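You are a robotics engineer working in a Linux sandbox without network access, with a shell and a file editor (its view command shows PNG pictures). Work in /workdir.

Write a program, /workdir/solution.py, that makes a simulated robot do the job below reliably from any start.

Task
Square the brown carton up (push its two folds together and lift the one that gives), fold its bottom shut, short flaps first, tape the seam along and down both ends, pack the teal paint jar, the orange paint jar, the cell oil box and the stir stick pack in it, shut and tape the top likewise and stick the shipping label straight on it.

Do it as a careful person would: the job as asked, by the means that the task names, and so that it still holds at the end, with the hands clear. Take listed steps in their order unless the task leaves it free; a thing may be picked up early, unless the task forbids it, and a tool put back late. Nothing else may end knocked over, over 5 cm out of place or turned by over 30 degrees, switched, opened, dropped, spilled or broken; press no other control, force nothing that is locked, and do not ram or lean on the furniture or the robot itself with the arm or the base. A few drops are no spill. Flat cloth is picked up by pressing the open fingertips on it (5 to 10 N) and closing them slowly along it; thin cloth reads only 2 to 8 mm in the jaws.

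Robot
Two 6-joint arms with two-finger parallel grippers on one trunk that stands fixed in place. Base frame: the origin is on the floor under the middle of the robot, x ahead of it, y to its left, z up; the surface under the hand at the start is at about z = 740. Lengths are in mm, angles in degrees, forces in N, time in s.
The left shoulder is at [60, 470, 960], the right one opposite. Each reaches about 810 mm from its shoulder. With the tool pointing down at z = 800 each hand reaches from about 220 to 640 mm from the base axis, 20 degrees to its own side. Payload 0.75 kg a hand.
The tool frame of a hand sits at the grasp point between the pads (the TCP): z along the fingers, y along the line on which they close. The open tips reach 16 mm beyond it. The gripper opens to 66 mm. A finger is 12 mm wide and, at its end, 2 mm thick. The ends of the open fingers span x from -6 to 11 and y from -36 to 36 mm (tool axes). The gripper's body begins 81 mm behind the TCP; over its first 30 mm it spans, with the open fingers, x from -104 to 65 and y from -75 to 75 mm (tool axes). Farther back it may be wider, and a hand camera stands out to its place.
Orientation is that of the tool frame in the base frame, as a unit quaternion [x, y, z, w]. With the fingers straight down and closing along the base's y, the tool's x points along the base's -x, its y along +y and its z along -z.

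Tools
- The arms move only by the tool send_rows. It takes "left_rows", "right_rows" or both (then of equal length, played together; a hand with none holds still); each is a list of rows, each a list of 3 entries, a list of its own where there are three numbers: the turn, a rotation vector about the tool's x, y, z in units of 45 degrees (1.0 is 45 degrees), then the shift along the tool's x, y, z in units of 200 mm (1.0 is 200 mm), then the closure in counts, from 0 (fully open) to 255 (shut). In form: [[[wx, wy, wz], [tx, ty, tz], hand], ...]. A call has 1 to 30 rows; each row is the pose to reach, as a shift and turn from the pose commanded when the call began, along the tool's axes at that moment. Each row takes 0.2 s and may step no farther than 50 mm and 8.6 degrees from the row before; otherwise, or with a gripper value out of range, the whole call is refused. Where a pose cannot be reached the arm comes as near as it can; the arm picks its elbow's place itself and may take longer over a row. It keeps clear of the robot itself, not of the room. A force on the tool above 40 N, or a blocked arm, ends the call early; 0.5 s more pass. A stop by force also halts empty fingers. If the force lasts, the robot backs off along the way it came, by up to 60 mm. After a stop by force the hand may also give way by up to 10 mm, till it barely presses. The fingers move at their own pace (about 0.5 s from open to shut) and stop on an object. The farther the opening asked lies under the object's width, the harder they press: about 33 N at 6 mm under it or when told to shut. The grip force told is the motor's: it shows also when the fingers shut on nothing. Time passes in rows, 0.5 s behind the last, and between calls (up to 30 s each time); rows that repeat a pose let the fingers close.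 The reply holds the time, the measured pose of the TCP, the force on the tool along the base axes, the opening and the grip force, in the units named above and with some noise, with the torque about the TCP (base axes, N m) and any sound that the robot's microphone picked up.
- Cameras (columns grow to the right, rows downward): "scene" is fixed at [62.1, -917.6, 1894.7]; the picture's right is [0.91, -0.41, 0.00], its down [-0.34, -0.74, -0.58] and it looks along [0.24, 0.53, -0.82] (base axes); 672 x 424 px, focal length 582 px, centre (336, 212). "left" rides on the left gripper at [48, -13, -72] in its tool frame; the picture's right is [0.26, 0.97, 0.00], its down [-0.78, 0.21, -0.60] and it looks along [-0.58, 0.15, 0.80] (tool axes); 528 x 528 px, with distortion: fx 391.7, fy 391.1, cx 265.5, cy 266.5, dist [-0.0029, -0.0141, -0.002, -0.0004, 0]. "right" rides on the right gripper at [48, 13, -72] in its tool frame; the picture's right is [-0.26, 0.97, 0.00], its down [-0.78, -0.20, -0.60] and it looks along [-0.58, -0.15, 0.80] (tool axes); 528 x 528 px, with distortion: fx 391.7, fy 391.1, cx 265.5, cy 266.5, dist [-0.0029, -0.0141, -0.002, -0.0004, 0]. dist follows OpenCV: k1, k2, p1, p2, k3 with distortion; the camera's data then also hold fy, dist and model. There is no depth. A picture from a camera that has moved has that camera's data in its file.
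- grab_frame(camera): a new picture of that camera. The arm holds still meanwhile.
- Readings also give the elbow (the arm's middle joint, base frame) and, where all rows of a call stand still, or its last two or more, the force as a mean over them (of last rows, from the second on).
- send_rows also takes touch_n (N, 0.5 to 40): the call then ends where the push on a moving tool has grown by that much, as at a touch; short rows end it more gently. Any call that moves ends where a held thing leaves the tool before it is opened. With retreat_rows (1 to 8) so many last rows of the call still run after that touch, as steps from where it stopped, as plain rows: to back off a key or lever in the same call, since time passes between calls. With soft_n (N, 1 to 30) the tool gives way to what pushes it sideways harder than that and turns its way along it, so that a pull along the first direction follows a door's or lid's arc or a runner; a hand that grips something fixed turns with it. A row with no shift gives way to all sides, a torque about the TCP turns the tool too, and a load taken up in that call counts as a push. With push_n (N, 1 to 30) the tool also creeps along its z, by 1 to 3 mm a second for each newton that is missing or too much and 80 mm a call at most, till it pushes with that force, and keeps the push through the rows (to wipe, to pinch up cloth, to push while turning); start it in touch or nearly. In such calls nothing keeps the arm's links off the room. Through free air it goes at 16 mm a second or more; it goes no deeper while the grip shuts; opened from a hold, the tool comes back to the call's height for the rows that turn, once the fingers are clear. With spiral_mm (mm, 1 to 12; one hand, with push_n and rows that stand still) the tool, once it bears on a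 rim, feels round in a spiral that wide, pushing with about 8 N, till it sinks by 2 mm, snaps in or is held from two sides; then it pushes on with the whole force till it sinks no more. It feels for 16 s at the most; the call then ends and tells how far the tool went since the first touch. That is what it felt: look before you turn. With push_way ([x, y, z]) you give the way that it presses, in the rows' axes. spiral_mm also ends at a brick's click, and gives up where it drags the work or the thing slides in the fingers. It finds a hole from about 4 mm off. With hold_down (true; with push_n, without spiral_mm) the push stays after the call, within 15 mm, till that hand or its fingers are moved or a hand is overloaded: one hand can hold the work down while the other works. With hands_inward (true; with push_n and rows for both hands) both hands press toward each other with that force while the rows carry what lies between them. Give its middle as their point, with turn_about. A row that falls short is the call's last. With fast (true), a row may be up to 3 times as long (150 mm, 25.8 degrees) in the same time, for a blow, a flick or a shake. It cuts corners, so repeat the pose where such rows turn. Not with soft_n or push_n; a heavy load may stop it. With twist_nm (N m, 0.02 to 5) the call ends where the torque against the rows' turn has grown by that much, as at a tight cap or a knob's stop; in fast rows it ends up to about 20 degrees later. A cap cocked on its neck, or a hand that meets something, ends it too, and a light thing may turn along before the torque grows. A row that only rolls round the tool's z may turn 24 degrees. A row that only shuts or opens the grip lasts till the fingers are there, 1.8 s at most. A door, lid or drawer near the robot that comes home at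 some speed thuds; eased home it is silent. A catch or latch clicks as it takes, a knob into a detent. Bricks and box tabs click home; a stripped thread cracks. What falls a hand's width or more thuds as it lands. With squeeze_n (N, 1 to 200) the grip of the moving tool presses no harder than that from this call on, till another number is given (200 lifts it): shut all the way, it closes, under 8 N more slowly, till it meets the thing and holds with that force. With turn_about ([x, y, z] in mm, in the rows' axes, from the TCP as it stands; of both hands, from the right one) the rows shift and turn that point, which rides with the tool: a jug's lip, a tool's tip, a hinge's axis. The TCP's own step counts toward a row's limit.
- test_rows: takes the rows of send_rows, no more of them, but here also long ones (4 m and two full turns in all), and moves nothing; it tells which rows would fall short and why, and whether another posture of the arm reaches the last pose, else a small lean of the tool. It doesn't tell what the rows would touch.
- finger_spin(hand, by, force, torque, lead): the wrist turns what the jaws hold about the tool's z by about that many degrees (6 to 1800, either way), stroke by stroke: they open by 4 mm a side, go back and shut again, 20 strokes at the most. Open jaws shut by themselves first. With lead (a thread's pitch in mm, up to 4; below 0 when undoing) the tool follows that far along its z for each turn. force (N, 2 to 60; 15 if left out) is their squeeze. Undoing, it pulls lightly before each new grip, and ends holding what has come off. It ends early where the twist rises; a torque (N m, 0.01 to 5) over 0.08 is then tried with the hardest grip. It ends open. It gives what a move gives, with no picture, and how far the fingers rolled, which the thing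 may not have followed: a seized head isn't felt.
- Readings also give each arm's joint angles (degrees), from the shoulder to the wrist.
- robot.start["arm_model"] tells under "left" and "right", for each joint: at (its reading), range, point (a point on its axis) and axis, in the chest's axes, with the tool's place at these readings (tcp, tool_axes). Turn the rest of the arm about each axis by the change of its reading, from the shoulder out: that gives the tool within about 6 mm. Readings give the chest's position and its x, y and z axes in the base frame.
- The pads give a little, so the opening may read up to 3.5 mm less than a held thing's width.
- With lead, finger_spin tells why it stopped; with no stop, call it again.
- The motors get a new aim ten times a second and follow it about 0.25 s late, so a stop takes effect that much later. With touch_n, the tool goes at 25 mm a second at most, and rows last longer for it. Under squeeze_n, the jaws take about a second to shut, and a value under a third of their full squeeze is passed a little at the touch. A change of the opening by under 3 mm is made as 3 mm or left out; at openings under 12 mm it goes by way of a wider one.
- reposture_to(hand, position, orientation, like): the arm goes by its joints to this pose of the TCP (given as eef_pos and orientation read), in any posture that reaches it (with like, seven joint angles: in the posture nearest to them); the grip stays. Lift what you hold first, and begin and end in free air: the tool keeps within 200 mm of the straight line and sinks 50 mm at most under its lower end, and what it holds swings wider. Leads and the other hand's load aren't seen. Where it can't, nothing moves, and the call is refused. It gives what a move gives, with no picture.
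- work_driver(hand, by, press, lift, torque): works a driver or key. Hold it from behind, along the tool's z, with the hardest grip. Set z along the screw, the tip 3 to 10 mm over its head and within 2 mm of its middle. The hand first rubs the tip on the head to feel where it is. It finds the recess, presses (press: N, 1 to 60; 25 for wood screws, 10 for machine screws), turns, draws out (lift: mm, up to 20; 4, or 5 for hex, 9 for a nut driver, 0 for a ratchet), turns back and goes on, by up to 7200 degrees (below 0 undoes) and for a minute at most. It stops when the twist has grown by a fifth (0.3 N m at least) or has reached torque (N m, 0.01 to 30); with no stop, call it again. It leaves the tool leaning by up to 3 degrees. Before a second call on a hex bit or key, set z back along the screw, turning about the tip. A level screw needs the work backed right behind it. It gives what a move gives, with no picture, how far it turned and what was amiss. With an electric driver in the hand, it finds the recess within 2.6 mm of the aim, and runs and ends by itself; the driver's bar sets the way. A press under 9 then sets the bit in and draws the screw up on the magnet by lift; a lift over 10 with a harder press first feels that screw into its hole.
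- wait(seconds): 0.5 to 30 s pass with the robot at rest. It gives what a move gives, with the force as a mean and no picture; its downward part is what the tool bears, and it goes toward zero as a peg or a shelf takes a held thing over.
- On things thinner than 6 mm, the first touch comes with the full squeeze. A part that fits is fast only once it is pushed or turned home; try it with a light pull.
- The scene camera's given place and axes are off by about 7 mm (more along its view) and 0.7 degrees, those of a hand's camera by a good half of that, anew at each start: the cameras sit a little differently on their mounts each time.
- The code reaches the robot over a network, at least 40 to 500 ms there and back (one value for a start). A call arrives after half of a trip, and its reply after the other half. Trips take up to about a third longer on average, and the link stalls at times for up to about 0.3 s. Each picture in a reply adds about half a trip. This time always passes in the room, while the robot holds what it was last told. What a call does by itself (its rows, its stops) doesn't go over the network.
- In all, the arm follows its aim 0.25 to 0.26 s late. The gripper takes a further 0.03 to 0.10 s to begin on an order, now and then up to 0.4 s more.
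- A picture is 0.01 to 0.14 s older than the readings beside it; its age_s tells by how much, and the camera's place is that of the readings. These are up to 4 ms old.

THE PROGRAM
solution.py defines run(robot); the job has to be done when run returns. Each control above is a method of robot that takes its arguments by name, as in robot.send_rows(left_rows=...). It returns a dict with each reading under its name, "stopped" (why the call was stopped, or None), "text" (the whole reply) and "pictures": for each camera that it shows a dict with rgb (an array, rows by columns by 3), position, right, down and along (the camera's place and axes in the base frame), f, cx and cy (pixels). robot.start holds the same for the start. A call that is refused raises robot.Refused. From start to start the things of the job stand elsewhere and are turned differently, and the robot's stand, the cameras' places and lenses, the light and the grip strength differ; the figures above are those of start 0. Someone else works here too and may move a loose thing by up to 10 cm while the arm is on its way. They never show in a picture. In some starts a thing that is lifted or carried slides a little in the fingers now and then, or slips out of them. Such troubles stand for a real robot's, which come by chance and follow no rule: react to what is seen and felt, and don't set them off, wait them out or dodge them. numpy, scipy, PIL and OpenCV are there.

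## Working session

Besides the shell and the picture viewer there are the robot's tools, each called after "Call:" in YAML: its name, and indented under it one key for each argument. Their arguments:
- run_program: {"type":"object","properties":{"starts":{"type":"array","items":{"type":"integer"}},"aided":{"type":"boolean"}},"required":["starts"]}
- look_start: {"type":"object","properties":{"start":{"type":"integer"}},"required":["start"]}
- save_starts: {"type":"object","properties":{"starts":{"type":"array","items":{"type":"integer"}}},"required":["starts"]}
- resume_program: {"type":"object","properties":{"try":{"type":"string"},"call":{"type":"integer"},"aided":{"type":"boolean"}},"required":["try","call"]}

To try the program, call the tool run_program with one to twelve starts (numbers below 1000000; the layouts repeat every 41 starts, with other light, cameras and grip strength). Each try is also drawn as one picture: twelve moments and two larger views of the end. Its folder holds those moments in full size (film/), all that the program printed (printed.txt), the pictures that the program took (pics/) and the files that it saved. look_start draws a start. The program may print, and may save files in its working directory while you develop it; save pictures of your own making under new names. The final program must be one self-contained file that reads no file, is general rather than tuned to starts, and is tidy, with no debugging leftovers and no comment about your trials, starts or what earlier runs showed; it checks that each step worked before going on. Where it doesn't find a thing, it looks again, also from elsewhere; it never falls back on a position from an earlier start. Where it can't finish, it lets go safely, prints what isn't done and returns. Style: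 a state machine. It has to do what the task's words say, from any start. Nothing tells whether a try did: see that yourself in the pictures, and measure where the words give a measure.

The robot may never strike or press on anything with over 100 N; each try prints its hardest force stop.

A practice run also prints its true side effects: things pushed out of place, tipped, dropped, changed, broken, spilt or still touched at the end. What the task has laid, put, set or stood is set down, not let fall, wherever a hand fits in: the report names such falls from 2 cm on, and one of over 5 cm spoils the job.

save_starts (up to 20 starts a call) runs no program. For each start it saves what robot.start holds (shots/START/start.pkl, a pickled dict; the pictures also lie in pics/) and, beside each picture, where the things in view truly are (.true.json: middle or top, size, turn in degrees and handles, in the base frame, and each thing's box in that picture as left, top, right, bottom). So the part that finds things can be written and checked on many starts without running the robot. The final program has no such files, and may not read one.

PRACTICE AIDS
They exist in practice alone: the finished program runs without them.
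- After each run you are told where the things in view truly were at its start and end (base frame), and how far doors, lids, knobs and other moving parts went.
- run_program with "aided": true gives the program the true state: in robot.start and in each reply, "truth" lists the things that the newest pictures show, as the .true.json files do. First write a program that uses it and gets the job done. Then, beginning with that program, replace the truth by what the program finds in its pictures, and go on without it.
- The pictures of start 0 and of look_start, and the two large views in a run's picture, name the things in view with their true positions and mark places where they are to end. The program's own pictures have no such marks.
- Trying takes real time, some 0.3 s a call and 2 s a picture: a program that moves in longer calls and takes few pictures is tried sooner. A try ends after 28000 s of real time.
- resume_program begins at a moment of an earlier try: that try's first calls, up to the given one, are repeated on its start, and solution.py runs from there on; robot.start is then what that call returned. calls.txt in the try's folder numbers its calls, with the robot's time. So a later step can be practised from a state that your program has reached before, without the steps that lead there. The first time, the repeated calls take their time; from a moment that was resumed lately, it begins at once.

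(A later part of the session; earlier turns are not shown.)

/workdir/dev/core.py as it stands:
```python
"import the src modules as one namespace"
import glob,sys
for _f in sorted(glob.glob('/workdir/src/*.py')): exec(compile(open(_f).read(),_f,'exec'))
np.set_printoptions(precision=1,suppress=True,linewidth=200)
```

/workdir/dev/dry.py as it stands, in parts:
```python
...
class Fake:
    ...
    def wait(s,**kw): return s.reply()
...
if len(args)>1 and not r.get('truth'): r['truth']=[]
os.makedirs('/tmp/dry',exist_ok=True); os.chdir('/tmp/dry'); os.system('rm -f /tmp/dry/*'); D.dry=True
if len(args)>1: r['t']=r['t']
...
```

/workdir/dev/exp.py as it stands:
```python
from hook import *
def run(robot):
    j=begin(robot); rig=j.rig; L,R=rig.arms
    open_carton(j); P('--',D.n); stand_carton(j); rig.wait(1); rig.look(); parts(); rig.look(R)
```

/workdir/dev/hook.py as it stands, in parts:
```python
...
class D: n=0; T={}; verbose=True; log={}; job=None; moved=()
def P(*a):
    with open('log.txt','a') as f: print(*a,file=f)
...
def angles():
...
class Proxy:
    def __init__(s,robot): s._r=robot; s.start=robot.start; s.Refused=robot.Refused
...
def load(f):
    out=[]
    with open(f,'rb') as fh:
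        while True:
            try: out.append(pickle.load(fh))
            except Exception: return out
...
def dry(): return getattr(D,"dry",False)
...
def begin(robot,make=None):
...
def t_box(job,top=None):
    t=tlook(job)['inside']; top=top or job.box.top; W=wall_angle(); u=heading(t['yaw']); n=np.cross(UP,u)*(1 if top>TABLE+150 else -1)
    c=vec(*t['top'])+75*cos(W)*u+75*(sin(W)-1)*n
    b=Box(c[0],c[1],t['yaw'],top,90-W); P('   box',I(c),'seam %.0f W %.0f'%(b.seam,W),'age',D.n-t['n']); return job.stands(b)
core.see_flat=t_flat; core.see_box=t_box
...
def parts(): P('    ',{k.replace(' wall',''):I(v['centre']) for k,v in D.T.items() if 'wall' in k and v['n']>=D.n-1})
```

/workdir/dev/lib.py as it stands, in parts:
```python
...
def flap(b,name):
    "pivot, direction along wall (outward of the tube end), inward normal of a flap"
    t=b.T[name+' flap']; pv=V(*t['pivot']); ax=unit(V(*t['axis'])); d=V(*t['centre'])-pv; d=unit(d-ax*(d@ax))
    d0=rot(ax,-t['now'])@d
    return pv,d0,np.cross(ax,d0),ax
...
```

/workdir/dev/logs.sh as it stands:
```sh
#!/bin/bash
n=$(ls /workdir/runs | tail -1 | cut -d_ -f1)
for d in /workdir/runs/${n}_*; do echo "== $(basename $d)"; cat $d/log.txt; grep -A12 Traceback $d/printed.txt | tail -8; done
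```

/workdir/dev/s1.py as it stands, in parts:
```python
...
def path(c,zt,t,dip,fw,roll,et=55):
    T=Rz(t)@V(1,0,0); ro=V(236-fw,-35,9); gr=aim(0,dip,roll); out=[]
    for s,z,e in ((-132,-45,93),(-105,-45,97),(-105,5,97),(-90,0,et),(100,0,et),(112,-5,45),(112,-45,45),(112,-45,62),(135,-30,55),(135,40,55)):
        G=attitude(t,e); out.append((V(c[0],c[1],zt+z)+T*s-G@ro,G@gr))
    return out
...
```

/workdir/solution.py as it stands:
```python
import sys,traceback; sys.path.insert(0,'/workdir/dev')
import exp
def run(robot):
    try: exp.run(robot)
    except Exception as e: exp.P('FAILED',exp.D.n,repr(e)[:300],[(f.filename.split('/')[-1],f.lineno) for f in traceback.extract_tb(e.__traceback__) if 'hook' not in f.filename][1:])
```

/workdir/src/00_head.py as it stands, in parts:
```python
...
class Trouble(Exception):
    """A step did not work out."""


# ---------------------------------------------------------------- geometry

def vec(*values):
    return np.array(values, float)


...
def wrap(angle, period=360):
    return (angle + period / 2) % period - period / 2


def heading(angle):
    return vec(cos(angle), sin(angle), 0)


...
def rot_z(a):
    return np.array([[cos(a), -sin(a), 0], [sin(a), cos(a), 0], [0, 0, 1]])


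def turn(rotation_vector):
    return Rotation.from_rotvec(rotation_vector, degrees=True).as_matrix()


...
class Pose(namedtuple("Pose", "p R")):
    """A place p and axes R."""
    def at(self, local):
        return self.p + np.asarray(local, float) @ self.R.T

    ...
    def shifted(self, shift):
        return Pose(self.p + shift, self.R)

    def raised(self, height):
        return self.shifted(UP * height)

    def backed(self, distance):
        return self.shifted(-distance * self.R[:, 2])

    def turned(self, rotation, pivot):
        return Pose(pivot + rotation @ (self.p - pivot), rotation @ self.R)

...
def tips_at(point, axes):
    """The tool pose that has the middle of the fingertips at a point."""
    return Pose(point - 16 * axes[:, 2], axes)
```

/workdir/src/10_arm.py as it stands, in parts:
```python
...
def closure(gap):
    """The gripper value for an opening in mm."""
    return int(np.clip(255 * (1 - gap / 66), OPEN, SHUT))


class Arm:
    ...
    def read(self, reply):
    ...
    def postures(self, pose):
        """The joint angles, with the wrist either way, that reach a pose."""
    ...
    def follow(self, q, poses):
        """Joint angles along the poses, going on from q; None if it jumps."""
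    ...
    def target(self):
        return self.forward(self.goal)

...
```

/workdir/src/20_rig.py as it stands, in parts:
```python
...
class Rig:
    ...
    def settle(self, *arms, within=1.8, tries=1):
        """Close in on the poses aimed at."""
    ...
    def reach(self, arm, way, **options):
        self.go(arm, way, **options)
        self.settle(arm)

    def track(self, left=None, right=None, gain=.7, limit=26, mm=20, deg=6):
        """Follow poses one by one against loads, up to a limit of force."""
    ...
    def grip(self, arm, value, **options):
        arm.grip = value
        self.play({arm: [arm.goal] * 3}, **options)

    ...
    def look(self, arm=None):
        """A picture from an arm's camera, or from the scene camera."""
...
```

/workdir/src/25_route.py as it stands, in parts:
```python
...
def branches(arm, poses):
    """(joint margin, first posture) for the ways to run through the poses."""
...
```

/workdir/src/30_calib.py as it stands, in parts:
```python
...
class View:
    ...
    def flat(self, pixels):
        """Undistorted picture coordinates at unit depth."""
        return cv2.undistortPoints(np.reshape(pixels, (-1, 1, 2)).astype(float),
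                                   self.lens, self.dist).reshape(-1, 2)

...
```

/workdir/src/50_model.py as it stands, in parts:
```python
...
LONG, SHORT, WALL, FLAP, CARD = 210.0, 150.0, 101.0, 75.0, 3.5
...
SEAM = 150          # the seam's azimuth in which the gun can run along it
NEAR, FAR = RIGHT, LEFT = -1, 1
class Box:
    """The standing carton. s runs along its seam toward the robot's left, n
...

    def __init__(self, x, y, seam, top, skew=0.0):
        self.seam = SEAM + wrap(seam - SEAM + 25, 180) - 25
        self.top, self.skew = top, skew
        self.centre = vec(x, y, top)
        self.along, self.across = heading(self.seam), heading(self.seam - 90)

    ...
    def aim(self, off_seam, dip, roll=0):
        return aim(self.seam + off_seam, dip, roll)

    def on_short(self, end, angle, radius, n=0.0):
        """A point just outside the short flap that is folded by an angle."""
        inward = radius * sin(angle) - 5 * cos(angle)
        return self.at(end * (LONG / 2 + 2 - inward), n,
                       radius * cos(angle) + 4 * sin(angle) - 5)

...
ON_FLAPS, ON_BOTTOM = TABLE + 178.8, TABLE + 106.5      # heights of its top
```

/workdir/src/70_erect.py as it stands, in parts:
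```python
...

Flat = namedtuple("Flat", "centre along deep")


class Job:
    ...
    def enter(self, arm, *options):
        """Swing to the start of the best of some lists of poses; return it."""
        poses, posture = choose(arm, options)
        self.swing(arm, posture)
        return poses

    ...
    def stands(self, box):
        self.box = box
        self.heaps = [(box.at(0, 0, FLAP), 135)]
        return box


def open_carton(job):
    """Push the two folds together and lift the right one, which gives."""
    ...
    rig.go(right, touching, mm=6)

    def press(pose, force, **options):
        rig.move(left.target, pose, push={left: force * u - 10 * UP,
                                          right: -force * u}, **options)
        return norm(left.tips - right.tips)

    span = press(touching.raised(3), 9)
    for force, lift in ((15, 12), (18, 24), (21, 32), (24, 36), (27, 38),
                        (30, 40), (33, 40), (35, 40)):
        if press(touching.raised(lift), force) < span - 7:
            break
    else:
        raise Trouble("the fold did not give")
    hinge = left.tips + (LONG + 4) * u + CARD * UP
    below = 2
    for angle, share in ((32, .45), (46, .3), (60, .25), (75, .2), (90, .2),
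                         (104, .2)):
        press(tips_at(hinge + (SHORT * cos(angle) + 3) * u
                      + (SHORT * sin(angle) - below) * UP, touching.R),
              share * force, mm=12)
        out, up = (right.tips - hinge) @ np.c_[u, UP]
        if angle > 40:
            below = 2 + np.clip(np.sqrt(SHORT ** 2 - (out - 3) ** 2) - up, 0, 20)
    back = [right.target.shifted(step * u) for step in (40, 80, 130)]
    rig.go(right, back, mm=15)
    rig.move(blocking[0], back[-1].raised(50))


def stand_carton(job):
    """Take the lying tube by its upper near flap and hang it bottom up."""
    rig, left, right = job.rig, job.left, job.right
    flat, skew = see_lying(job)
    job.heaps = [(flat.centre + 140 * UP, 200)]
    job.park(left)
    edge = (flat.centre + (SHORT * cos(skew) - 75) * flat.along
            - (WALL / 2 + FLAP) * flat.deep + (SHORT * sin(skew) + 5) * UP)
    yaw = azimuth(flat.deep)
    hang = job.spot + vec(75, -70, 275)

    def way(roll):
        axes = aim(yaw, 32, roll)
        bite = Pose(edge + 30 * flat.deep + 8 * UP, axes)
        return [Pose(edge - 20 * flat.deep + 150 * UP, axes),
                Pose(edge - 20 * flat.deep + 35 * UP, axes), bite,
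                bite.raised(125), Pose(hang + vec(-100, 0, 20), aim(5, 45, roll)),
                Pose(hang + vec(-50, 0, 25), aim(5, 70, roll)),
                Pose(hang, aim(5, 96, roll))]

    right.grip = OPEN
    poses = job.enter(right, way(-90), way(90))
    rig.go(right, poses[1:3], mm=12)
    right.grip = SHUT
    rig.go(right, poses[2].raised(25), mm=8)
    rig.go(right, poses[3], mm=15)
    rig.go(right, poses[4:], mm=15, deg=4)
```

```bash
cd /workdir; for r in 030 031 036 041 043 052; do echo "#### $r"; cat runs/${r}_start7/solution.py | grep -v '^import\|^from\|^$' | cut -c1-260; done
```

```text
#### 030
def run(robot):
    b=Bot(robot)
    c,u,w,y=cframe(b)
    m=V(*b.T['back wall']['centre'])
    b.move('right',b.cmd['right'][0]+V(0,-100,120),g=0)
    A=lambda d: aim(y+90,d,-90); B=lambda d: aim(0,d,-90); X=V(1,0,0)
    e=m-w*127; k=V(380,-140,740)
    S=[(e-w*20+UP*150,A(35)),(e-w*20+UP*35,A(35)),(e+w*30+UP*8,A(32)),(e+w*30+UP*130,A(32)),
       (k+UP*285-X*40,B(45)),(k+UP*295+X*10,B(70)),(k+UP*255+X*60,B(98)),(k+UP*222+X*60,B(96))]
    enter(b,'right',S)
    b.go(right=S[1:3],mm=12); b.go(right=(S[2][0]+UP*25,None,255),mm=8,hold=1); b.look('scene')
    b.go(right=S[3],mm=15); parts(b)
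    b.go(right=S[4:7],mm=15,deg=4); b.wait(2); b.look('scene'); parts(b)
    b.go(right=S[7],mm=12); b.look('scene','right'); parts(b)
#### 031
def run(robot):
    b=Bot(robot); X=V(1,0,0); Y=V(0,1,0)
    D=V(428,-37,880)
    RL=aim(-75,30)
    def T(th,r=115):
        t=np.radians(th); return tip(D+r*(-np.sin(t)*X+np.cos(t)*Y)+4*(np.cos(t)*X+np.sin(t)*Y),RL),RL
    p,R=T(50)
    enter(b,'left',[(p+Y*30+UP*30,R),T(50),T(90),T(150)])
    b.go(left=T(50),mm=15); b.look('scene')
    for th in (90,110,125,140,155):
        b.go(left=[T(a) for a in np.arange(50,th+1,5)],mm=15); 
        b.go(left=[T(a) for a in np.arange(th,49,-10)],mm=25); b.wait(2); P('rest',th,b.angles())
    b.wait(30); P('rest',b.angles())
    b.look('scene')
#### 036
def run(robot):
    b=Bot(robot); X=V(1,0,0); Y=V(0,1,0)
    b.look('scene')
    pv,d,n,ax=flap(b,'left bottom'); pv=V(434,-35,914); n=-Y; d=UP
    def T(a):
        t=np.radians(a); R=aim(-80,np.interp(a,[0,60,140],[35,45,60]),180); r=np.interp(a,[60,140],[58,35]); s=np.interp(a,[45,120],[32,65])
        return tip(pv-X*s+r*(np.cos(t)*d+np.sin(t)*n)-4*(np.cos(t)*n-np.sin(t)*d),R),R
    b.by('left',(-20,90,60))
    enter(b,'left',[(T(-30)[0]+Y*60,T(0)[1])]+[T(a) for a in (-30,0,60,150)])
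    b.go(left=T(-30))
    track(b,left=[T(a) for a in (-20,-10,0,10,20,30,40,50,60,75,90,90)])
    b.look('scene','left')
    b.go(left=[T(a) for a in (75,60,45,30)]); b.wait(2); P('rest',b.angles())
    track(b,left=[T(a) for a in (45,60,75,90,105,120,135,150,150)])
    b.look('scene','left')
    b.go(left=[T(a) for a in (120,90,60,30)]); b.wait(2); P('rest',b.angles())
#### 041
def run(robot):
    b=Bot(robot); X=V(1,0,0); Y=V(0,1,0)
    b.look('scene'); c,ex,ey=B=box(b); pv=flap(b,'right bottom')[0]; P('!',B,pv)
    R=aim(az(ey),80,90)
    T=lambda i,d: (tip(pv+ey*i+ex*8-UP*d,R),R)
    track(b,right=[T(50,0),T(48,10),T(48,20),T(48,28),T(48,36),T(48,44)],fmax=16)
    b.look('right')
    d=914-(b.pose('right')[0][2]-16)-3; P('depth',d)
    track(b,right=[T(i,d) for i in (42,36,30,24,18,12,6,0)],fmax=22)
    b.look('scene'); b.wait(30); b.wait(30); P(b.angles())
    b.by('right',(0,20,70),mm=20)
    for t in (1,2,4,8,16): b.wait(t); P('rest',b.angles())
#### 043
def run(robot):
    b=Bot(robot); X=V(1,0,0); Y=V(0,1,0)
    b.look('scene'); c,ex,ey=B=box(b); P('!',B)
    side={'left':-1,'right':1}
    L=lambda h,a: longpush(B,h,side[h],a,918,s=20,r=np.interp(a,[0,40],[52,44]),dip=45)
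    for h,sg in (('left',1),('right',-1)): enter(b,h,[(L(h,-30)[0]+UP*80+Y*80*sg,L(h,0)[1]),L(h,-30),L(h,90)])
    b.go(**{h:[(L(h,-30)[0]+UP*70,L(h,0)[1]),L(h,-30)] for h in H})
    track(b,**{h:[L(h,a) for a in (-20,-10,0,10,20,30,40,50,60,70,80,90,100,105)] for h in H})
    b.look('scene')
    b.go(**{h:(b.pose(h)[0]+UP*90,None) for h in H},mm=10); b.wait(2); P('rest',b.angles())
    b.by('right',(0,-200,30))
    b.look('scene'); c,ex,ey=B=box(b); P('!',B)
    R=aim(az(-ey),40); T=lambda z:(tip(c+ey*40+UP*(178+z),R),R)
    b.go(left=(*T(80),0))
    track(b,left=[T(z) for z in (60,45,35,25,15,5,0,-5,-10)],fmax=26)
    b.look('scene')
#### 052
def run(robot):
    b=Bot(robot); X=V(1,0,0); Y=V(0,1,0)
    c,T,N=seam(b,150)
    R=aim(az(T)+180-50,36); L=lambda z,n,s=10:(tip(c+T*s+N*n+UP*(178+z),R),R)
    b.go(left=L(80,0)); b.go(left=L(70,-22))
    track(b,left=[L(z,n) for z,n in ((55,-22),(42,-20),(30,-16),(18,-10),(8,-5),(0,0),(-5,0),(-7,0))],fmax=24)
    b.verbose=False
    b.look('scene'); c,T,N=seam(b,150); S=c-T*108.75+UP*178.8
    K=lambda *a: tapepose(b,S,T,*a)
    b.go(right=K(-40,-45,93,0)); track(b,right=[K(-30,-45,93,0)]*2); b.look('scene'); tapelog(b,S,T)
    r,G=true_roller(b); p,Rr=b.pose('right'); b.mem['off']=r-p-Rr@b.mem['grip'].T@b.mem['roller']; P(b.mem['off'])
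    def run_(*keys):
        for k in keys: track(b,right=[K(*k)],fmax=35,mm=6,deg=2.5); b.look('scene'); tapelog(b,S,T)
    run_((-22,-45,93,0),(-12,-45,93,2),(-12,-45,93,7),(-12,-30,93,7),(-12,-15,93,7),(-12,-2,93,7),(-10,6,80,7),(-5,11,65,7),(5,12,50,7),(25,12,48,7),(45,12,48,7))
    b.wait(.5); b.look('left')
```

```bash
cd /workdir; python3 - <<'E'
import re
s=open('src/70_erect.py').read()
s=s.replace('''    for force, lift in ((15, 12), (18, 24), (21, 32), (24, 36), (27, 38),
                        (30, 40), (33, 40), (35, 40)):
        if press(touching.raised(lift), force) < span - 7:''','''    for force, lift in ((15, 12), (19, 24), (22, 36), (25, 46), (27, 56),
                        (29, 64), (30, 72)):
        if press(touching.raised(lift), force) < span - 5:''')
s+='''def square_carton(job):
    """Fold the hanging tube well past square; it springs back to square."""
    rig, left, right = job.rig, job.left, job.right
    corner = right.target.p + 105 * heading(95) - 70 * UP

    def pushing(angle):
        return tips_at(corner + 115 * heading(95 + angle)
                       + 4 * heading(5 + angle), aim(-75, 30))

    left.grip = SHUT
    clear = pushing(35).shifted(vec(0, 30, 40))
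    job.enter(left, [clear] + [pushing(angle) for angle in (35, 90, 145)])
    rig.go(left, [pushing(angle) for angle in range(35, 101, 13)], mm=15)
    rig.track(left=[pushing(angle) for angle in (112, 124, 134, 142, 146)],
              limit=20)
    rig.go(left, [pushing(angle) for angle in range(130, 50, -15)] + [clear])
    box = Box(*job.spot[:2], SEAM, ON_FLAPS)
    down = right.target.turned(rot_z(SEAM - 95), right.target.p)
    down = Pose(box.at(0, SHORT / 2 + 2, FLAP - 26),
                turn(6 * box.along) @ down.R)
    rig.go(left, clear.shifted(vec(0, 120, 60)))
    rig.reach(right, [down.raised(50), down], mm=12, deg=5)
    rig.grip(right, closure(14))
    rig.go(right, down.raised(-14))
    rig.grip(right, SHUT)
    job.stands(box)


'''
open('src/70_erect.py','w').write(s)
E
cat > dev/exp.py <<'E'
from hook import *
def run(robot):
    j=begin(robot); rig=j.rig; L,R=rig.arms
    open_carton(j); P('--',D.n); stand_carton(j); rig.wait(1); rig.look(); parts(); P('--',D.n); square_carton(j); rig.look(); parts()
E
python3 -c "
import sys; sys.path.insert(0,'dev')
from core import *
R=aim(60,96,-90); R2=turn(6*heading(150))@R; print(R[:,2]*100,R2[:,2]*100)"; cat > dev/d.sh <<'E'
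#!/bin/bash
cd /workdir; python3 dev/dry.py "$@" 2>&1 | tail -${N:-8} | cut -c1-250
E
chmod +x dev/d.sh; dev/d.sh 057_start7 69
```

```text
[ -5.2  -9.1 -99.5] [-10.4 -18.  -97.8]
FAILED 83 Trouble('the fold did not give') [('exp.py', 4), ('70_erect.py', 74)]
dry end 83
```

```bash
cd /workdir; python3 - <<'E'
s=open('src/00_head.py').read()
s=s.replace('''    """A step did not work out."""

''','''    """A step did not work out."""


def require(ok, otherwise):
    if not ok:
        raise Trouble(otherwise)

''',1)
open('src/00_head.py','w').write(s)
s=open('src/70_erect.py').read()
s=s.replace('''        if press(touching.raised(lift), force) < span - 5:
            break
    else:
        raise Trouble("the fold did not give")
''','''        given = press(touching.raised(lift), force) < span - 5
        if given:
            break
    require(given, "the fold did not give")
''')
s=s.replace('''    down = right.target.turned(rot_z(SEAM - 95), right.target.p)
    down = Pose(box.at(0, SHORT / 2 + 2, FLAP - 26),
                turn(6 * box.along) @ down.R)
''','''    down = Pose(box.at(0, SHORT / 2 + 2, FLAP - 26),
                turn(-6 * box.along) @ rot_z(SEAM - 95) @ right.target.R)
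''')
open('src/70_erect.py','w').write(s)
s=open('dev/dry.py').read()
s=s.replace("os.makedirs('/tmp/dry'","core.require=lambda ok,msg: ok or P('   (would fail:',msg,')')\nos.makedirs('/tmp/dry'")
open('dev/dry.py','w').write(s)
E
dev/d.sh 057_start7 69
```

```text
dry end 114
```

Call:
resume_program:
  try: "057_start7"
  call: 69
  aided: true

```text
start 7: the program ran to its end; ended at 244 s after 44 calls; force stops 0; side effects: kit box back bottom is still touched; picture: runs/060_start7/film.png
truly, at the start (base frame, mm): brown carton middle [393.0, -88.0, 742.0], turned -87.0 degrees; teal paint jar middle [440.0, 258.0, 769.0], turned -91.0 degrees; brown carton inside top [349.0, -90.0, 818.0], turned -87.0 degrees; orange paint jar middle [438.0, 158.0, 769.0], turned -91.0 degrees; cell oil box middle [341.0, 275.0, 766.0], turned -91.0 degrees; stir stick pack middle [339.0, 172.0, 761.0], turned -91.0 degrees; shipping label middle [576.0, 122.0, 815.0], turned -91.0 degrees; order board middle [384.0, 209.0, 744.0], turned -91.0 degrees; brown carton left bottom flap middle [307.0, -62.0, 748.0], turned to 0.0 degrees (shut 90.0, open 0.0); brown carton front bottom flap middle [305.0, -92.0, 742.0], turned to 0.0 degrees (shut 90.0, open 0.0); brown carton left wall middle [392.0, -58.0, 748.0], turned to 2.0 degrees (shut 90.0, open 0.0); brown carton back bottom flap middle [312.0, -242.0, 751.0], turned to 0.0 degrees (shut 90.0, open 0.0); brown carton back wall middle [401.0, -238.0, 751.0], turned to 178.0 degrees (shut 90.0, open 0.0); brown carton left top flap middle [477.0, -53.0, 748.0], turned to 0.0 degrees (shut 90.0, open 0.0); brown carton front top flap middle [482.0, -83.0, 742.0], turned to 0.0 degrees (shut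 90.0, open 0.0); brown carton right bottom flap middle [318.0, -272.0, 744.0], turned to -0.0 degrees (shut 90.0, open 0.0)
truly, at the end (base frame, mm): brown carton middle [321.0, -187.0, 866.0], turned -30.0 degrees; teal paint jar middle [440.0, 258.0, 769.0], turned -91.0 degrees; brown carton inside top [359.0, -121.0, 911.0], turned -30.0 degrees; orange paint jar middle [438.0, 158.0, 769.0], turned -91.0 degrees; cell oil box middle [341.0, 275.0, 766.0], turned -91.0 degrees; shipping label middle [576.0, 122.0, 815.0], turned -91.0 degrees; brown carton back bottom flap middle [407.0, -59.0, 955.0], turned to -1.3 degrees (shut 90.0, open 0.0); brown carton back wall middle [407.0, -60.0, 866.0], turned to 94.3 degrees (shut 90.0, open 0.0); brown carton left bottom flap middle [271.0, -70.0, 951.0], turned to -0.0 degrees (shut 90.0, open 0.0); brown carton right bottom flap middle [456.0, -177.0, 951.0], turned to 0.0 degrees (shut 90.0, open 0.0); brown carton front bottom flap middle [321.0, -187.0, 955.0], turned to 0.8 degrees (shut 90.0, open 0.0); brown carton left wall middle [271.0, -70.0, 866.0], turned to 85.7 degrees (shut 90.0, open 0.0); brown carton right wall middle [456.0, -177.0, 866.0], turned to 85.7 degrees (shut 90.0, open 0.0); brown carton back top flap middle [407.0, -60.0, 778.0], turned to 0.2 degrees (shut 90.0, open 0.0); brown carton right top flap middle [456.0, -177.0, 782.0], turned to 0.9 degrees (shut 90.0, open 0.0); brown carton left top flap middle [271.0, -70.0, 782.0], turned to -0.9 degrees (shut 90.0, open 0.0)
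truly, parts that move: brown carton left bottom flap turns from 90 (shut) to 0 (open) degrees: 0 at the start, 0 to 0 on the way, -0 at the end; brown carton front bottom flap turns from 90 (shut) to 0 (open) degrees: 0 at the start, 0 to 0.8 on the way, 0.8 at the end; brown carton left wall turns from 90 (shut) to 0 (open) degrees: 2 at the start, 2 to 135 on the way, 85.7 at the end; brown carton back bottom flap turns from 90 (shut) to 0 (open) degrees: 0 at the start, -11.8 to 0 on the way, -1.3 at the end; brown carton back wall turns from 90 (shut) to 0 (open) degrees: 178 at the start, 45 to 178 on the way, 94.3 at the end; brown carton left top flap turns from 90 (shut) to 0 (open) degrees: 0 at the start, -0.9 to 0 on the way, -0.9 at the end; brown carton front top flap turns from 90 (shut) to 0 (open) degrees: 0 at the start, 0 to 1.4 on the way, 1.3 at the end; brown carton right bottom flap turns from 90 (shut) to 0 (open) degrees: -0 at the start, -0 to -0 on the way, 0 at the end
```

```bash
cd /workdir; dev/logs.sh | tail -n +9 | cut -c1-150
```

```text
#77 l [389 26 739] e[1 2 -1] F[-4 14 9] g0 r [407 -335 746] e[0 1 1] F[1 -8 -7] g0 W2 in[349 -82 820 -87]
#78 l [389 26 739] e[1 2 -1] F[-4 18 11] g0 r [405 -334 756] e[-1 2 2] F[1 -14 -6] g0 W2 in[349 -80 822 -87]
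#79 l [389 26 739] e[2 1 -1] F[-5 22 12] g0 r [406 -333 768] e[0 2 2] F[3 -17 -4] g0 W2 in[349 -77 826 -87]
#80 l [389 25 739] e[1 1 -1] F[2 19 8] g0 r [404 -329 780] e[-2 7 2] F[-1 -18 -4] g0 W16 in[349 -83 819 -88]
#81 l [389 24 739] e[2 0 -1] F[2 21 7] g0 r [404 -326 792] e[-2 9 4] F[-1 -20 -2] g0 W21 in[349 -84 819 -87]
#82 l [389 24 739] e[1 -1 -1] F[0 12 10] g0 r [404 -311 823] e[-3 9 3] F[-1 -7 -5] g0 W35 in[349 -86 819 -87]
#83 l [388 24 739] e[1 -1 -1] F[1 7 6] g0 r [402 -290 850] e[-4 7 2] F[0 -3 -5] g0 W48 in[348 -87 819 -87]
#84 l [389 24 739] e[1 -1 -1] F[-1 7 6] g0 r [404 -267 868] e[0 1 4] F[-2 -6 2] g0 W59 in[350 -88 819 -87]
#85 l [389 24 739] e[1 -1 -1] F[-1 6 8] g0 r [400 -227 881] e[-3 5 1] F[-8 -7 0] g0 W77 in[349 -88 819 -87]
#86 l [390 25 739] e[2 1 -1] F[-3 10 8] g0 r [414 -216 885] e[14 -23 2] F[-8 -20 7] g0 W84 in[359 -97 819 -84]
#87 l [390 26 739] e[3 2 -1] F[0 7 9] g0 r [394 -150 882] e[-5 6 2] F[-8 -8 2] g0 W115 in[356 -160 818 -87]
#88 r [404 -287 881] e[-1 0 1] F[9 4 -2] g0 W59 in[360 -156 818 -87]
#89 l [386 32 838] e[-1 0 -2] F[0 0 -6] g0 r [405 -287 931] e[0 -1 0] F[0 0 -6] g0 W59 in[360 -156 818 -87]
-- 89
#91 l [373 467 1112] e[-1 -3 -2] F[7 -1 4] g0 W59
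#92 r [276 -238 1015] e[0 -1 0] F[0 7 0] g66 W59
#93 r [325 -235 873] e[-2 -1 0] F[-3 -6 2] g66 W59
#94 r [326 -235 899] e[-1 -1 0] F[1 0 -6] g3 W35 B:0,0,0,-11 T:-,1,-,0 in[356 -113 862 -88]
#95 r [326 -237 995] e[-1 -2 -3] F[1 0 -7] g2 W64 B:0,0,0,-4 T:-,1,-,0 in[331 -172 914 -88]
#96 r [442 -190 999] e[-2 0 0] F[-10 -7 -5] g2 W64 B:0,0,0,-5 T:-,1,-,0 in[365 -133 950 -85]
     {'left': '[352 -61 904]', 'back': '[432 -194 906]', 'right': '[369 -273 907]'}
-- 98
#99 l [366 35 983] e[1 0 -2] F[2 0 3] g0 W64 B:0,0,0,-5 T:0,1,1,0 in[365 -133 949 -85]
#100 l [325 -110 945] e[1 2 0] F[-3 8 3] g0 W97 B:0,0,0,-5 T:0,1,1,0
#101 l [331 -133 945] e[-1 1 0] F[-5 10 3] g0 W110 B:0,0,0,-5 T:0,1,1,0 in[373 -256 950 -84]
#102 l [341 -154 943] e[-3 1 -2] F[-7 11 2] g0 W122 B:0,0,0,-5 T:0,1,1,0 in[391 -283 951 -84]
#103 l [351 -173 944] e[-6 -4 -1] F[-7 12 1] g0 W134 B:0,0,0,-5 T:0,0,1,0 in[412 -304 951 -84]
#104 l [359 -184 943] e[-11 -4 -2] F[-11 14 2] g0 W135 B:0,0,0,-5 T:0,0,1,0 in[421 -314 952 -84]
#105 l [363 -190 942] e[-14 -6 -3] F[-13 14 0] g0 W135 B:0,0,0,-5 T:0,0,1,0 in[427 -319 953 -83]
#106 l [362 35 983] e[-3 0 -2] F[6 -7 -4] g0 W86 B:0,0,0,-6 T:0,0,1,0
#107 l [363 154 1043] e[-2 -1 -2] F[6 -4 0] g0 W86 B:0,0,0,-6 T:0,0,1,0
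#108 r [412 -56 961] e[4 -3 9] F[12 11 8] g2 W86 T:0,0,1,0
#109 r [413 -57 960] e[5 -3 9] F[5 2 15] g2 W85 T:0,0,1,0
#110 r [405 -52 946] e[-3 1 -6] F[-1 -2 2] g14 W85 B:0,0,0,-2 T:0,0,1,0
#111 r [406 -52 939] e[-2 1 1] F[12 15 3] g14 W85 B:0,0,0,-2 T:0,0,1,0
#112 r [406 -53 939] e[-3 1 1] F[-1 0 0] g2 W85 B:0,0,0,-1 T:0,0,1,0
     {'left': '[271 -70 866]', 'back': '[407 -60 866]', 'right': '[456 -177 866]'}
```

```bash
cd /workdir; grep -n -A8 "def vice\|def longpush" dev/lib.py | cut -c1-220; grep -v '^import\|^from\|^$' runs/042_start7/solution.py | cut -c1-220
```

```text
253:def longpush(B,h,side,a,zh,r=58,dip=42,roll=0,s=0):
254-    c,ex,ey=B; t=np.radians(a); n=-side*ex; R=aim(az(-ey if h=='left' else ey)+30,dip,roll)
255-    return tip(c+side*77*ex+s*ey+UP*(zh-740)+r*(np.cos(t)*UP+np.sin(t)*n)-5*(np.cos(t)*n-np.sin(t)*UP),R),R
256-
257-def seam(b,t0):
258-    "centre on the table, travel direction nearest to azimuth t0, and the direction to its right"
259-    t=b.T['inside']; T=Rz(t['yaw'])@V(1,0,0)
260-    if T@Rz(t0)@V(1,0,0)<0: T=-T
261-    return V(*t['top'][:2],740),T,np.cross(T,UP)
def run(robot):
    b=Bot(robot); X=V(1,0,0); Y=V(0,1,0)
    b.by('right',(0,0,40)); b.by('left',(0,0,-6)); b.look('scene'); c,ex,ey=B=box(b); pv=flap(b,'left bottom')[0]; P('!',B,pv)
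    R=aim(az(ey),80,90)
    T=lambda i,d: (tip(pv-ey*i+ex*8-UP*d,R),R)
    b.go(right=[(b.cmd['right'][0]+V(-25,40,0),R),T(48,-45)])
    track(b,right=[T(48,-15),T(48,10),T(48,25),T(48,38),T(36,40),T(26,40),T(18,40),T(12,40)],fmax=18)
    b.go(right=[T(50,20),T(60,-60),T(180,-110)]); b.wait(1); P('rest',b.angles())
    b.grip('left',60); b.by('left',(0,50,60)); b.grip('left',255); b.look('scene'); B=box(b); P('!',B)
    side={'left':-1,'right':1}
    L=lambda h,a: longpush(B,h,side[h],a,918,s=30+side[h]*np.interp(a,[0,30],[22,0]))
    for h,sg in (('left',1),('right',-1)): enter(b,h,[(L(h,-30)[0]+UP*80+Y*80*sg,L(h,0)[1]),L(h,-30),L(h,90)])
    b.go(**{h:[(L(h,-30)[0]+UP*70,L(h,0)[1]),L(h,-30)] for h in H})
    track(b,**{h:[L(h,a) for a in (-20,-10,0,10,20,30,40,50,60,70,80,90,95,95)] for h in H})
    b.look('scene')
    b.go(**{h:(b.pose(h)[0]+UP*80,None) for h in H},mm=10); b.wait(2); P('rest',b.angles())
    b.look('scene')
```

```bash
cd /workdir; python3 - <<'E'
s=open('src/70_erect.py').read()
s=s.replace('''(75, .2), (90, .2),
                         (104, .2)):''','''(78, .2)):''')
s=s.replace("for step in (40, 80, 130)]","for step in (30, 60, 95)]")
s=s.replace("FLAP - 26),","FLAP - 14),").replace('''    rig.reach(right, [down.raised(50), down], mm=12, deg=5)
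    rig.grip(right, closure(14))
    rig.go(right, down.raised(-14))
''','''    rig.go(right, [down.raised(30), down], mm=12, deg=5)
    rig.grip(right, closure(14))
    rig.reach(right, down.raised(-24))
''')
open('src/70_erect.py','w').write(s)
open('src/72_flaps.py','w').write('''def fold_shorts(job):
    """With the far flap in the right hand, fold both short flaps so far that
    they stay flat. The open left jaws keep the first one square."""
    rig, left, right, box = job.rig, job.left, job.right, job.box

    def pushing(angle, roll):
        radius, dip = (np.interp(angle, (30, 110), ends)
                       for ends in ((56, 36), (32, 50)))
        return tips_at(box.on_short(LEFT, angle, radius),
                       box.aim(180, dip, roll))

    def way(roll):
        vice = tips_at(box.at(75, -77, 42), box.aim(180, 27, roll))
        return ([pushing(-40, roll).backed(30).raised(40)]
                + [pushing(angle, roll) for angle in range(-20, 111, 13)]
                + [pushing(50, roll).backed(60), vice.backed(65), vice])

    left.grip = closure(54)
    poses = job.enter(left, way(180), way(0))
    rig.reach(left, poses[1])
    rig.track(left=poses[2:-3], limit=20)
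    left.grip = closure(34)
    rig.reach(left, poses[-3:-1], mm=20)
    rig.go(left, poses[-1], mm=14)
    rig.grip(left, SHUT)
    rig.grip(right, closure(24))
    rig.go(right, right.target.raised(85))
    right.grip = SHUT
    axes = box.aim(-90, 84)

    def inside(end, inset, h):
        return tips_at(box.at(end * (LONG / 2 - inset), 10, h), axes)

    over = inside(RIGHT, -35, 110)
    job.enter(right, [over, inside(RIGHT, -30, 50), inside(LEFT, 12, -45)])
    rig.reach(right, inside(RIGHT, -30, 52))
    rig.track(right=[tips_at(box.on_short(RIGHT, angle, 54, 10), axes)
                     for angle in (0, 20, 40, 60, 80)])
    for end in (RIGHT, LEFT):
        rig.go(right, inside(end, 48, 0), mm=15)
        rig.track(right=[inside(end, *place) for place in (
            (48, -16), (48, -31), (46, -44), (36, -45), (26, -45), (18, -45),
            (13, -45))], limit=20)
        rig.go(right, [inside(end, 46, -25), inside(end, 55, 45)]
               + [inside(LEFT, 48, 55)] * (end == RIGHT), mm=20)
    rig.go(right, inside(RIGHT, 60, 125))
    rig.grip(left, closure(30))
    rig.go(left, [left.target.backed(55), left.target.backed(65).raised(50)])


''')
E
cat > dev/exp.py <<'E'
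from hook import *
def run(robot):
    j=begin(robot); rig=j.rig; L,R=rig.arms; D.verbose=False
    open_carton(j); P('--',D.n,angles()); stand_carton(j); P('--',D.n,angles()); square_carton(j); rig.look(); parts(); P('--',D.n,angles()); D.verbose=True
    fold_shorts(j); rig.look(); parts(); P('--',D.n,angles())
E
dev/d.sh 057_start7 69
```

```text
FAILED 126 Trouble('the right arm cannot follow its path') [('exp.py', 5), ('72_flaps.py', 27), ('20_rig.py', 94), ('20_rig.py', 89), ('20_rig.py', 84)]
dry end 126
```

```bash
cd /workdir; cat > /tmp/a.py <<'E'
import sys; sys.path.insert(0,'/workdir/dev')
from core import *
R=Arm('right'); L=Arm('left')
for cx in (335,370,445):
  b=Box(cx,-120,150,ON_FLAPS)
  print('cx',cx)
  for h in (37,80,122):
    print(' vice',h,[ [q.round() for q in R.postures(Pose(b.at(0,77,h),aim(60,90,r)))] for r in (90,-90)])
  for dip in (84,78,70):
    print(' dip',dip,[ (round(m),q.round()) for m,q in branches(R,[tips_at(b.at(s,10,h),b.aim(-90,dip)) for s,h in((-140,110),(-135,50),(93,-45),(57,55))])])
E
python3 /tmp/a.py | sed 's/array//g; s/  */ /g; s/\.//g'
```

```text
cx 335
 vice 37 [[([53, 35, 58, -0, 87, 83])], [([ 53, 35, 58, 0, 87, -97])]]
 vice 80 [[([53, 35, 49, -0, 96, 83])], [([ 53, 35, 49, 0, 96, -97])]]
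 vice 122 [[([ 53, 38, 36, -0, 106, 83])], [([ 53, 38, 36, 0, 106, -97])]]
 dip 84 [(32, ([ 35, 24, 60, 3, 91, -25]))]
 dip 78 [(41, ([ 33, 19, 68, 5, 82, -27]))]
 dip 70 [(40, ([ 32, 13, 78, 10, 71, -30]))]
cx 370
 vice 37 [[([50, 41, 47, -0, 92, 80])], [([ 50, 41, 47, 0, 92, -100])]]
 vice 80 [[([ 50, 43, 35, -0, 102, 80])], [([ 50, 43, 35, 0, 102, -100])]]
 vice 122 [[], []]
 dip 84 [(27, ([ 32, 32, 47, 3, 96, -27]))]
 dip 78 [(36, ([ 31, 26, 57, 6, 87, -29]))]
 dip 70 [(42, ([ 29, 20, 68, 10, 75, -32]))]
cx 445
 vice 37 [[], []]
 vice 80 [[], []]
 vice 122 [[], []]
 dip 84 []
 dip 78 []
 dip 70 [(20, ([ 25, 39, 37, 11, 88, -33]))]
```

```bash
cd /workdir; cat dev/layouts.py | head -30; cat > /tmp/a.py <<'E'
import sys,json; sys.path.insert(0,'/workdir/dev')
from core import *
for s in range(41):
    T={}
    for c in ('left','right','scene'):
        for t in json.load(open(f'/workdir/shots/{s}/pics/000_{c}.true.json'))['things']: T[t['name']]=t
    if s==0: print([k for k in T if 'carton' not in k]); print(T['order board']); print(T.get('red tape gun'))
E
python3 /tmp/a.py
```

```text
import json,glob,sys,cv2
sys.path.insert(0,'/workdir/dev')
from kin import *
def layout(s):
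    T={}
    for s2 in (s+41,s):
      for f in glob.glob(f'/workdir/shots/{s2}/pics/*.true.json'):
        T.update({t['name']:t for t in json.load(open(f))['things']})
    return T
if __name__=='__main__':
  from mont import mont
  ims=[]; k=.19
  px=lambda p:(int((500-p[1])*k),int((760-p[0])*k))
  for s in range(41):
    T=layout(s); im=np.full((int(760*k),int(1300*k),3),255,np.uint8)
    def rect(c,sz,yaw,col): cv2.fillPoly(im,[np.array([px(V(c[0],c[1],0)+Rz(yaw)@V(i*sz[0]/2,j*sz[1]/2,0)) for i,j in((1,1),(1,-1),(-1,-1),(-1,1))])],col)
    for n,col in (('order board',(170,210,230)),('label feeder',(120,120,120)),('teal paint jar',(140,140,0)),('orange paint jar',(0,140,255)),('cell oil box',(140,0,140)),('stir stick pack',(0,220,240)),('red tape gun',(0,0,255))):
        if n in T: rect(T[n]['centre'],T[n]['size'],T[n]['yaw'],col)
    if 'brown carton inside' in T:
        t=T['brown carton inside']; y=t['yaw']; c=V(*t['top'])+Rz(y)@V(75,44.5,0); rect(c,(360,251),y,(60,110,160))
    cv2.line(im,px((220,500)),px((220,-800)),(0,0,0))
    for y,r,c in((470,770,(255,0,0)),(470,580,(0,160,0)),(-470,580,(0,0,255))): cv2.circle(im,px((60,y)),int(r*k),c,1)
    cv2.putText(im,str(s),(3,14),0,.5,(0,0,0)); cv2.rectangle(im,(0,0),im.shape[1::-1],(0,0,0),2); ims.append(im)
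  cv2.imwrite('/tmp/m.png',mont(ims,7,1))
['teal paint jar', 'orange paint jar', 'cell oil box', 'stir stick pack', 'shipping label', 'order board', 'label feeder']
{'name': 'order board', 'centre': [382.0, 33.0, 744.0], 'size': [200.0, 190.0, 8.0], 'yaw': -94.0, 'tilt': 0, 'foot_top_z': [740.0, 748.0], 'box': [250, 124, 334, 191]}
None
```

```bash
cd /workdir; python3 dev/layouts.py; python3 -c "
import cv2; im=cv2.imread('/tmp/m.png'); print(im.shape)"
```

```text
(864, 1729, 3)
```

View /tmp/m.png

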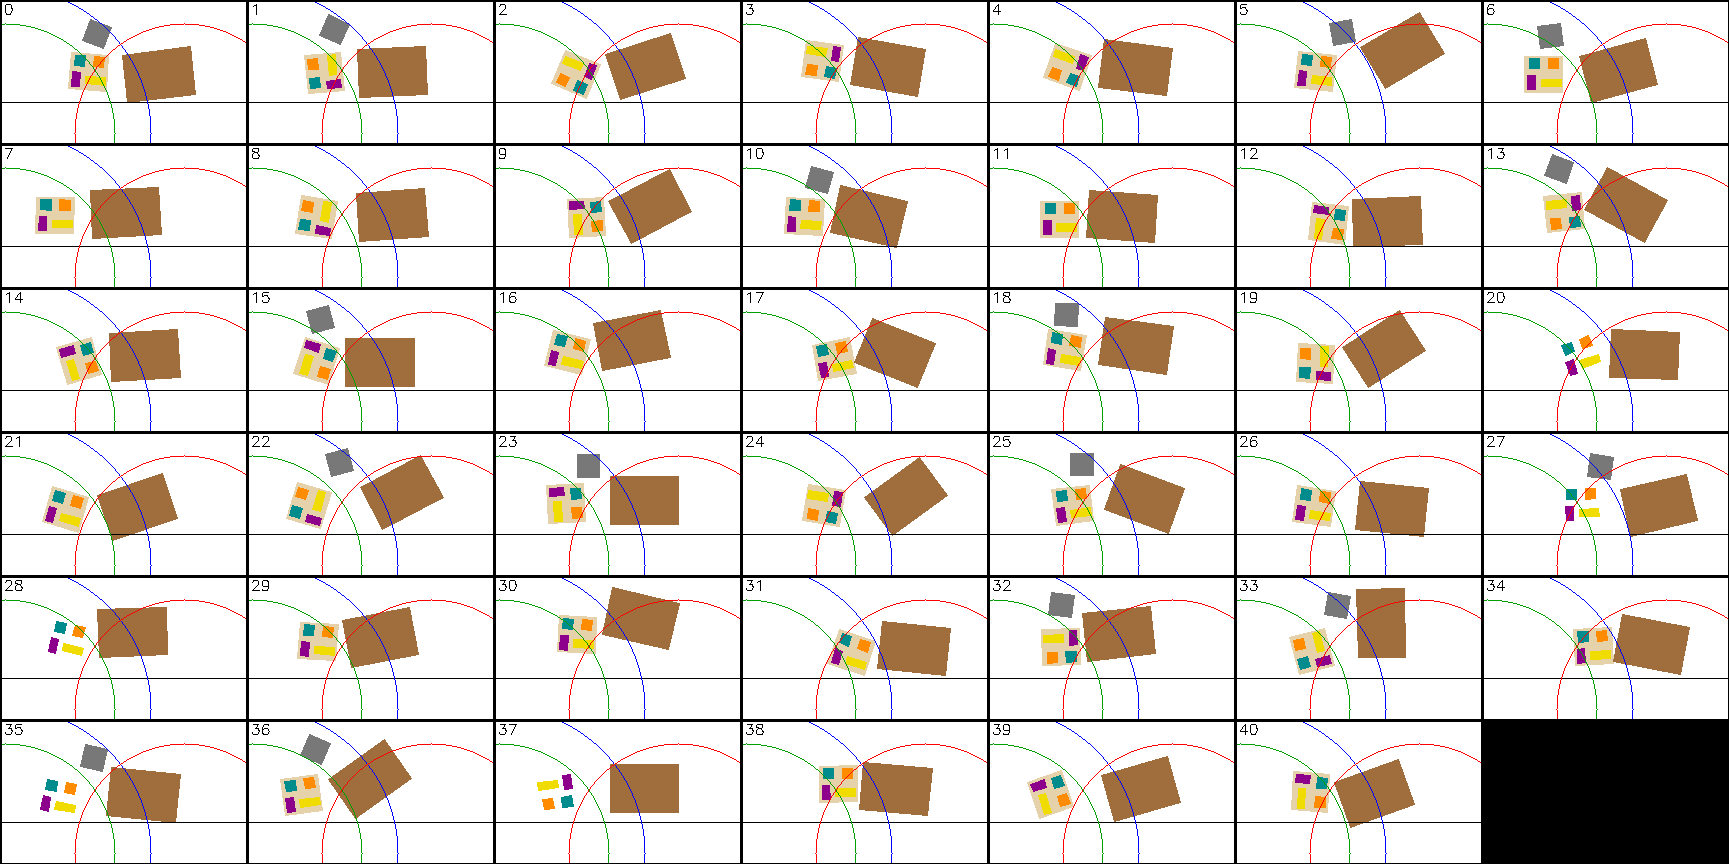

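```bash
cd /workdir
python3 - <<'E'
s=open('src/50_model.py').read()
s=s.replace('''    def __init__(self, x, y, seam, top, skew=0.0):
        self.seam = SEAM + wrap(seam - SEAM + 25, 180) - 25
        self.top, self.skew = top, skew
''','''    def __init__(self, x, y, seam, top):
        self.seam, self.top = seam, top
''')
open('src/50_model.py','w').write(s)
s=open('dev/hook.py').read()
s=s.replace("b=Box(c[0],c[1],t['yaw'],top,90-W)","b=Box(c[0],c[1],job.box.seam+wrap(t['yaw']-job.box.seam,180),top)")
open('dev/hook.py','w').write(s)
s=open('src/70_erect.py').read()
s=s.replace("    hang = job.spot + vec(75, -70, 275)\n","    hang = HANGING.at(0, 77, 58)\n")
s=s.replace('''Flat = namedtuple("Flat", "centre along deep")
''','''Flat = namedtuple("Flat", "centre along deep")
HANGING = Box(350, -205, 95, ON_FLAPS + 55)
''')
i=s.index('def square_carton')
s=s[:i]+'''def square_carton(job):
    """Fold the hanging tube well past square, so that it springs back to it,
    and lock it with a short flap."""
    rig, left = job.rig, job.left
    job.stands(HANGING)
    corner = HANGING.at(LONG / 2, 77, -18)

    def pushing(angle):
        return tips_at(corner + 115 * heading(HANGING.seam + angle)
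                       + 4 * heading(HANGING.seam + angle - 90), aim(-75, 30))

    left.grip = SHUT
    clear = pushing(30).shifted(vec(0, 30, 50))
    job.enter(left, [clear] + [pushing(angle) for angle in (30, 90, 145)])
    rig.go(left, [pushing(angle) for angle in range(30, 101, 14)], mm=15)
    rig.track(left=[pushing(angle) for angle in (112, 124, 134, 142)], limit=20)
    rig.go(left, [pushing(angle) for angle in (128, 114, 100, 86, 72)]
           + [pushing(72).backed(40).raised(60)])
    push_left_short(job)
    rig.go(left, left.target.shifted(vec(0, 130, 50)))


def set_down(job):
    """Turn the tube round, so that the right hand has its near flap, and
    stand it on the work spot."""
    rig, right = job.rig, job.right
    box = Box(*job.spot[:2], SEAM, ON_FLAPS)
    start = right.target.turned(turn(-6 * HANGING.along), right.target.p)
    travel = (box.centre - HANGING.centre) * (1, 1, 0)
    turns = [[start.turned(rot_z(share * angle), HANGING.centre)
              .shifted(max(0, 2 * share - 1) * travel)
              for share in np.linspace(.1, 1, 10)]
             for angle in (SEAM - HANGING.seam + half for half in (-180, 180))]
    way = next(way for way in turns if right.follow(right.goal, way))
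    down = Pose(box.at(0, -77, 60), way[-1].R)
    rig.go(right, way + [down], mm=22)
    rig.grip(right, closure(14))
    rig.reach(right, down.raised(-22))
    rig.grip(right, SHUT)
    job.stands(box)


'''
open('src/70_erect.py','w').write(s)
s=open('src/72_flaps.py').read()
i=s.index('    rig.grip(right, closure(24))')
s='''def push_left_short(job):
    """Fold the left short flap with the open left jaws, which keep the tube
    square, while the right hand holds a long flap."""
    rig, left, box = job.rig, job.left, job.box

    def pushing(angle, roll):
        radius, dip = (np.interp(angle, (30, 110), ends)
                       for ends in ((56, 36), (32, 50)))
        return tips_at(box.on_short(LEFT, angle, radius),
                       box.aim(180, dip, roll))

    left.grip = closure(54)
    poses = job.enter(left, *[
        [pushing(-35, roll).backed(25).raised(25)]
        + [pushing(angle, roll) for angle in range(-20, 111, 13)]
        + [pushing(60, roll).backed(85)] for roll in (180, 0)])
    rig.reach(left, poses[1])
    rig.track(left=poses[2:-1], limit=20)
    rig.go(left, poses[-1], mm=20)


def fold_shorts(job):
    """Fold both short flaps so far that they stay flat. The near flap is in
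    the right hand at first and then in the left one."""
    rig, left, right, box = job.rig, job.left, job.right, job.box
    push_left_short(job)
    left.grip = closure(34)
    vice = job.enter(left, *[
        [pose.backed(70), pose] for roll in (180, 0)
        for pose in [tips_at(box.at(75, -77, 42), box.aim(180, 27, roll))]])
    rig.settle(left)
    rig.go(left, vice[1], mm=14)
    rig.grip(left, SHUT)
'''+s[i:].replace("box.aim(-90, 84)","box.aim(-90, 80)").replace("inset), 10, h)","inset), 14, h)").replace("54, 10)","54, 14)")
open('src/72_flaps.py','w').write(s)
E
sed -i 's/square_carton(j); rig.look(); parts(); P(.--.,D.n,angles()); D.verbose=True/D.verbose=True; square_carton(j); set_down(j); rig.look(); parts(); P("--",D.n,angles())/' dev/exp.py; dev/d.sh 057_start7 69
```

```text
dry end 170
```

Call:
resume_program:
  try: "057_start7"
  call: 69
  aided: true

```text
start 7: the program ran to its end; ended at 318 s after 97 calls; force stops 0; side effects: none; picture: runs/061_start7/film.png
truly, at the start (base frame, mm): brown carton middle [393.0, -88.0, 742.0], turned -87.0 degrees; teal paint jar middle [440.0, 258.0, 769.0], turned -91.0 degrees; brown carton inside top [349.0, -90.0, 818.0], turned -87.0 degrees; orange paint jar middle [438.0, 158.0, 769.0], turned -91.0 degrees; cell oil box middle [341.0, 275.0, 766.0], turned -91.0 degrees; stir stick pack middle [339.0, 172.0, 761.0], turned -91.0 degrees; shipping label middle [576.0, 122.0, 815.0], turned -91.0 degrees; order board middle [384.0, 209.0, 744.0], turned -91.0 degrees; brown carton left bottom flap middle [307.0, -62.0, 748.0], turned to 0.0 degrees (shut 90.0, open 0.0); brown carton front bottom flap middle [305.0, -92.0, 742.0], turned to 0.0 degrees (shut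 90.0, open 0.0); brown carton left wall middle [392.0, -58.0, 748.0], turned to 2.0 degrees (shut 90.0, open 0.0); brown carton back bottom flap middle [312.0, -242.0, 751.0], turned to 0.0 degrees (shut 90.0, open 0.0); brown carton back wall middle [401.0, -238.0, 751.0], turned to 178.0 degrees (shut 90.0, open 0.0); brown carton left top flap middle [477.0, -53.0, 748.0], turned to 0.0 degrees (shut 90.0, open 0.0); brown carton front top flap middle [482.0, -83.0, 742.0], turned to 0.0 degrees (shut 90.0, open 0.0); brown carton right bottom flap middle [318.0, -272.0, 744.0], turned to -0.0 degrees (shut 90.0, open 0.0)
truly, at the end (base frame, mm): brown carton middle [394.0, -85.0, 742.0], turned -87.0 degrees; teal paint jar middle [440.0, 258.0, 769.0], turned -91.0 degrees; brown carton inside top [350.0, -87.0, 819.0], turned -87.0 degrees; orange paint jar middle [438.0, 158.0, 769.0], turned -91.0 degrees; cell oil box middle [341.0, 275.0, 766.0], turned -91.0 degrees; stir stick pack middle [339.0, 172.0, 761.0], turned -91.0 degrees; shipping label middle [576.0, 122.0, 815.0], turned -91.0 degrees; brown carton back bottom flap middle [311.0, -223.0, 812.0], turned to 0.0 degrees (shut 90.0, open 0.0); brown carton left bottom flap middle [308.0, -50.0, 779.0], turned to 0.0 degrees (shut 90.0, open 0.0); brown carton back wall middle [400.0, -219.0, 812.0], turned to 153.7 degrees (shut 90.0, open 0.0); brown carton back top flap middle [489.0, -215.0, 812.0], turned to 0.0 degrees (shut 90.0, open 0.0); brown carton front bottom flap middle [305.0, -89.0, 742.0], turned to 0.1 degrees (shut 90.0, open 0.0); brown carton right bottom flap middle [317.0, -262.0, 775.0], turned to -0.0 degrees (shut 90.0, open 0.0); brown carton left wall middle [392.0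, -46.0, 779.0], turned to 26.3 degrees (shut 90.0, open 0.0); brown carton right wall middle [402.0, -258.0, 775.0], turned to 26.3 degrees (shut 90.0, open 0.0); brown carton left top flap middle [477.0, -43.0, 779.0], turned to -0.0 degrees (shut 90.0, open 0.0)
truly, parts that move: brown carton left bottom flap turns from 90 (shut) to 0 (open) degrees: 0 at the start, 0 to 0 on the way, 0 at the end; brown carton front bottom flap turns from 90 (shut) to 0 (open) degrees: 0 at the start, 0 to 0.1 on the way, 0.1 at the end; brown carton left wall turns from 90 (shut) to 0 (open) degrees: 2 at the start, 2 to 79.6 on the way, 26.3 at the end; brown carton back bottom flap turns from 90 (shut) to 0 (open) degrees: 0 at the start, 0 to 0 on the way, 0 at the end; brown carton back wall turns from 90 (shut) to 0 (open) degrees: 178 at the start, 100.4 to 178 on the way, 153.7 at the end; brown carton left top flap turns from 90 (shut) to 0 (open) degrees: 0 at the start, 0 to 0 on the way, -0 at the end; brown carton front top flap turns from 90 (shut) to 0 (open) degrees: 0 at the start, 0 to 0 on the way, -0 at the end; brown carton right bottom flap turns from 90 (shut) to 0 (open) degrees: -0 at the start, -0 to -0 on the way, -0 at the end
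```

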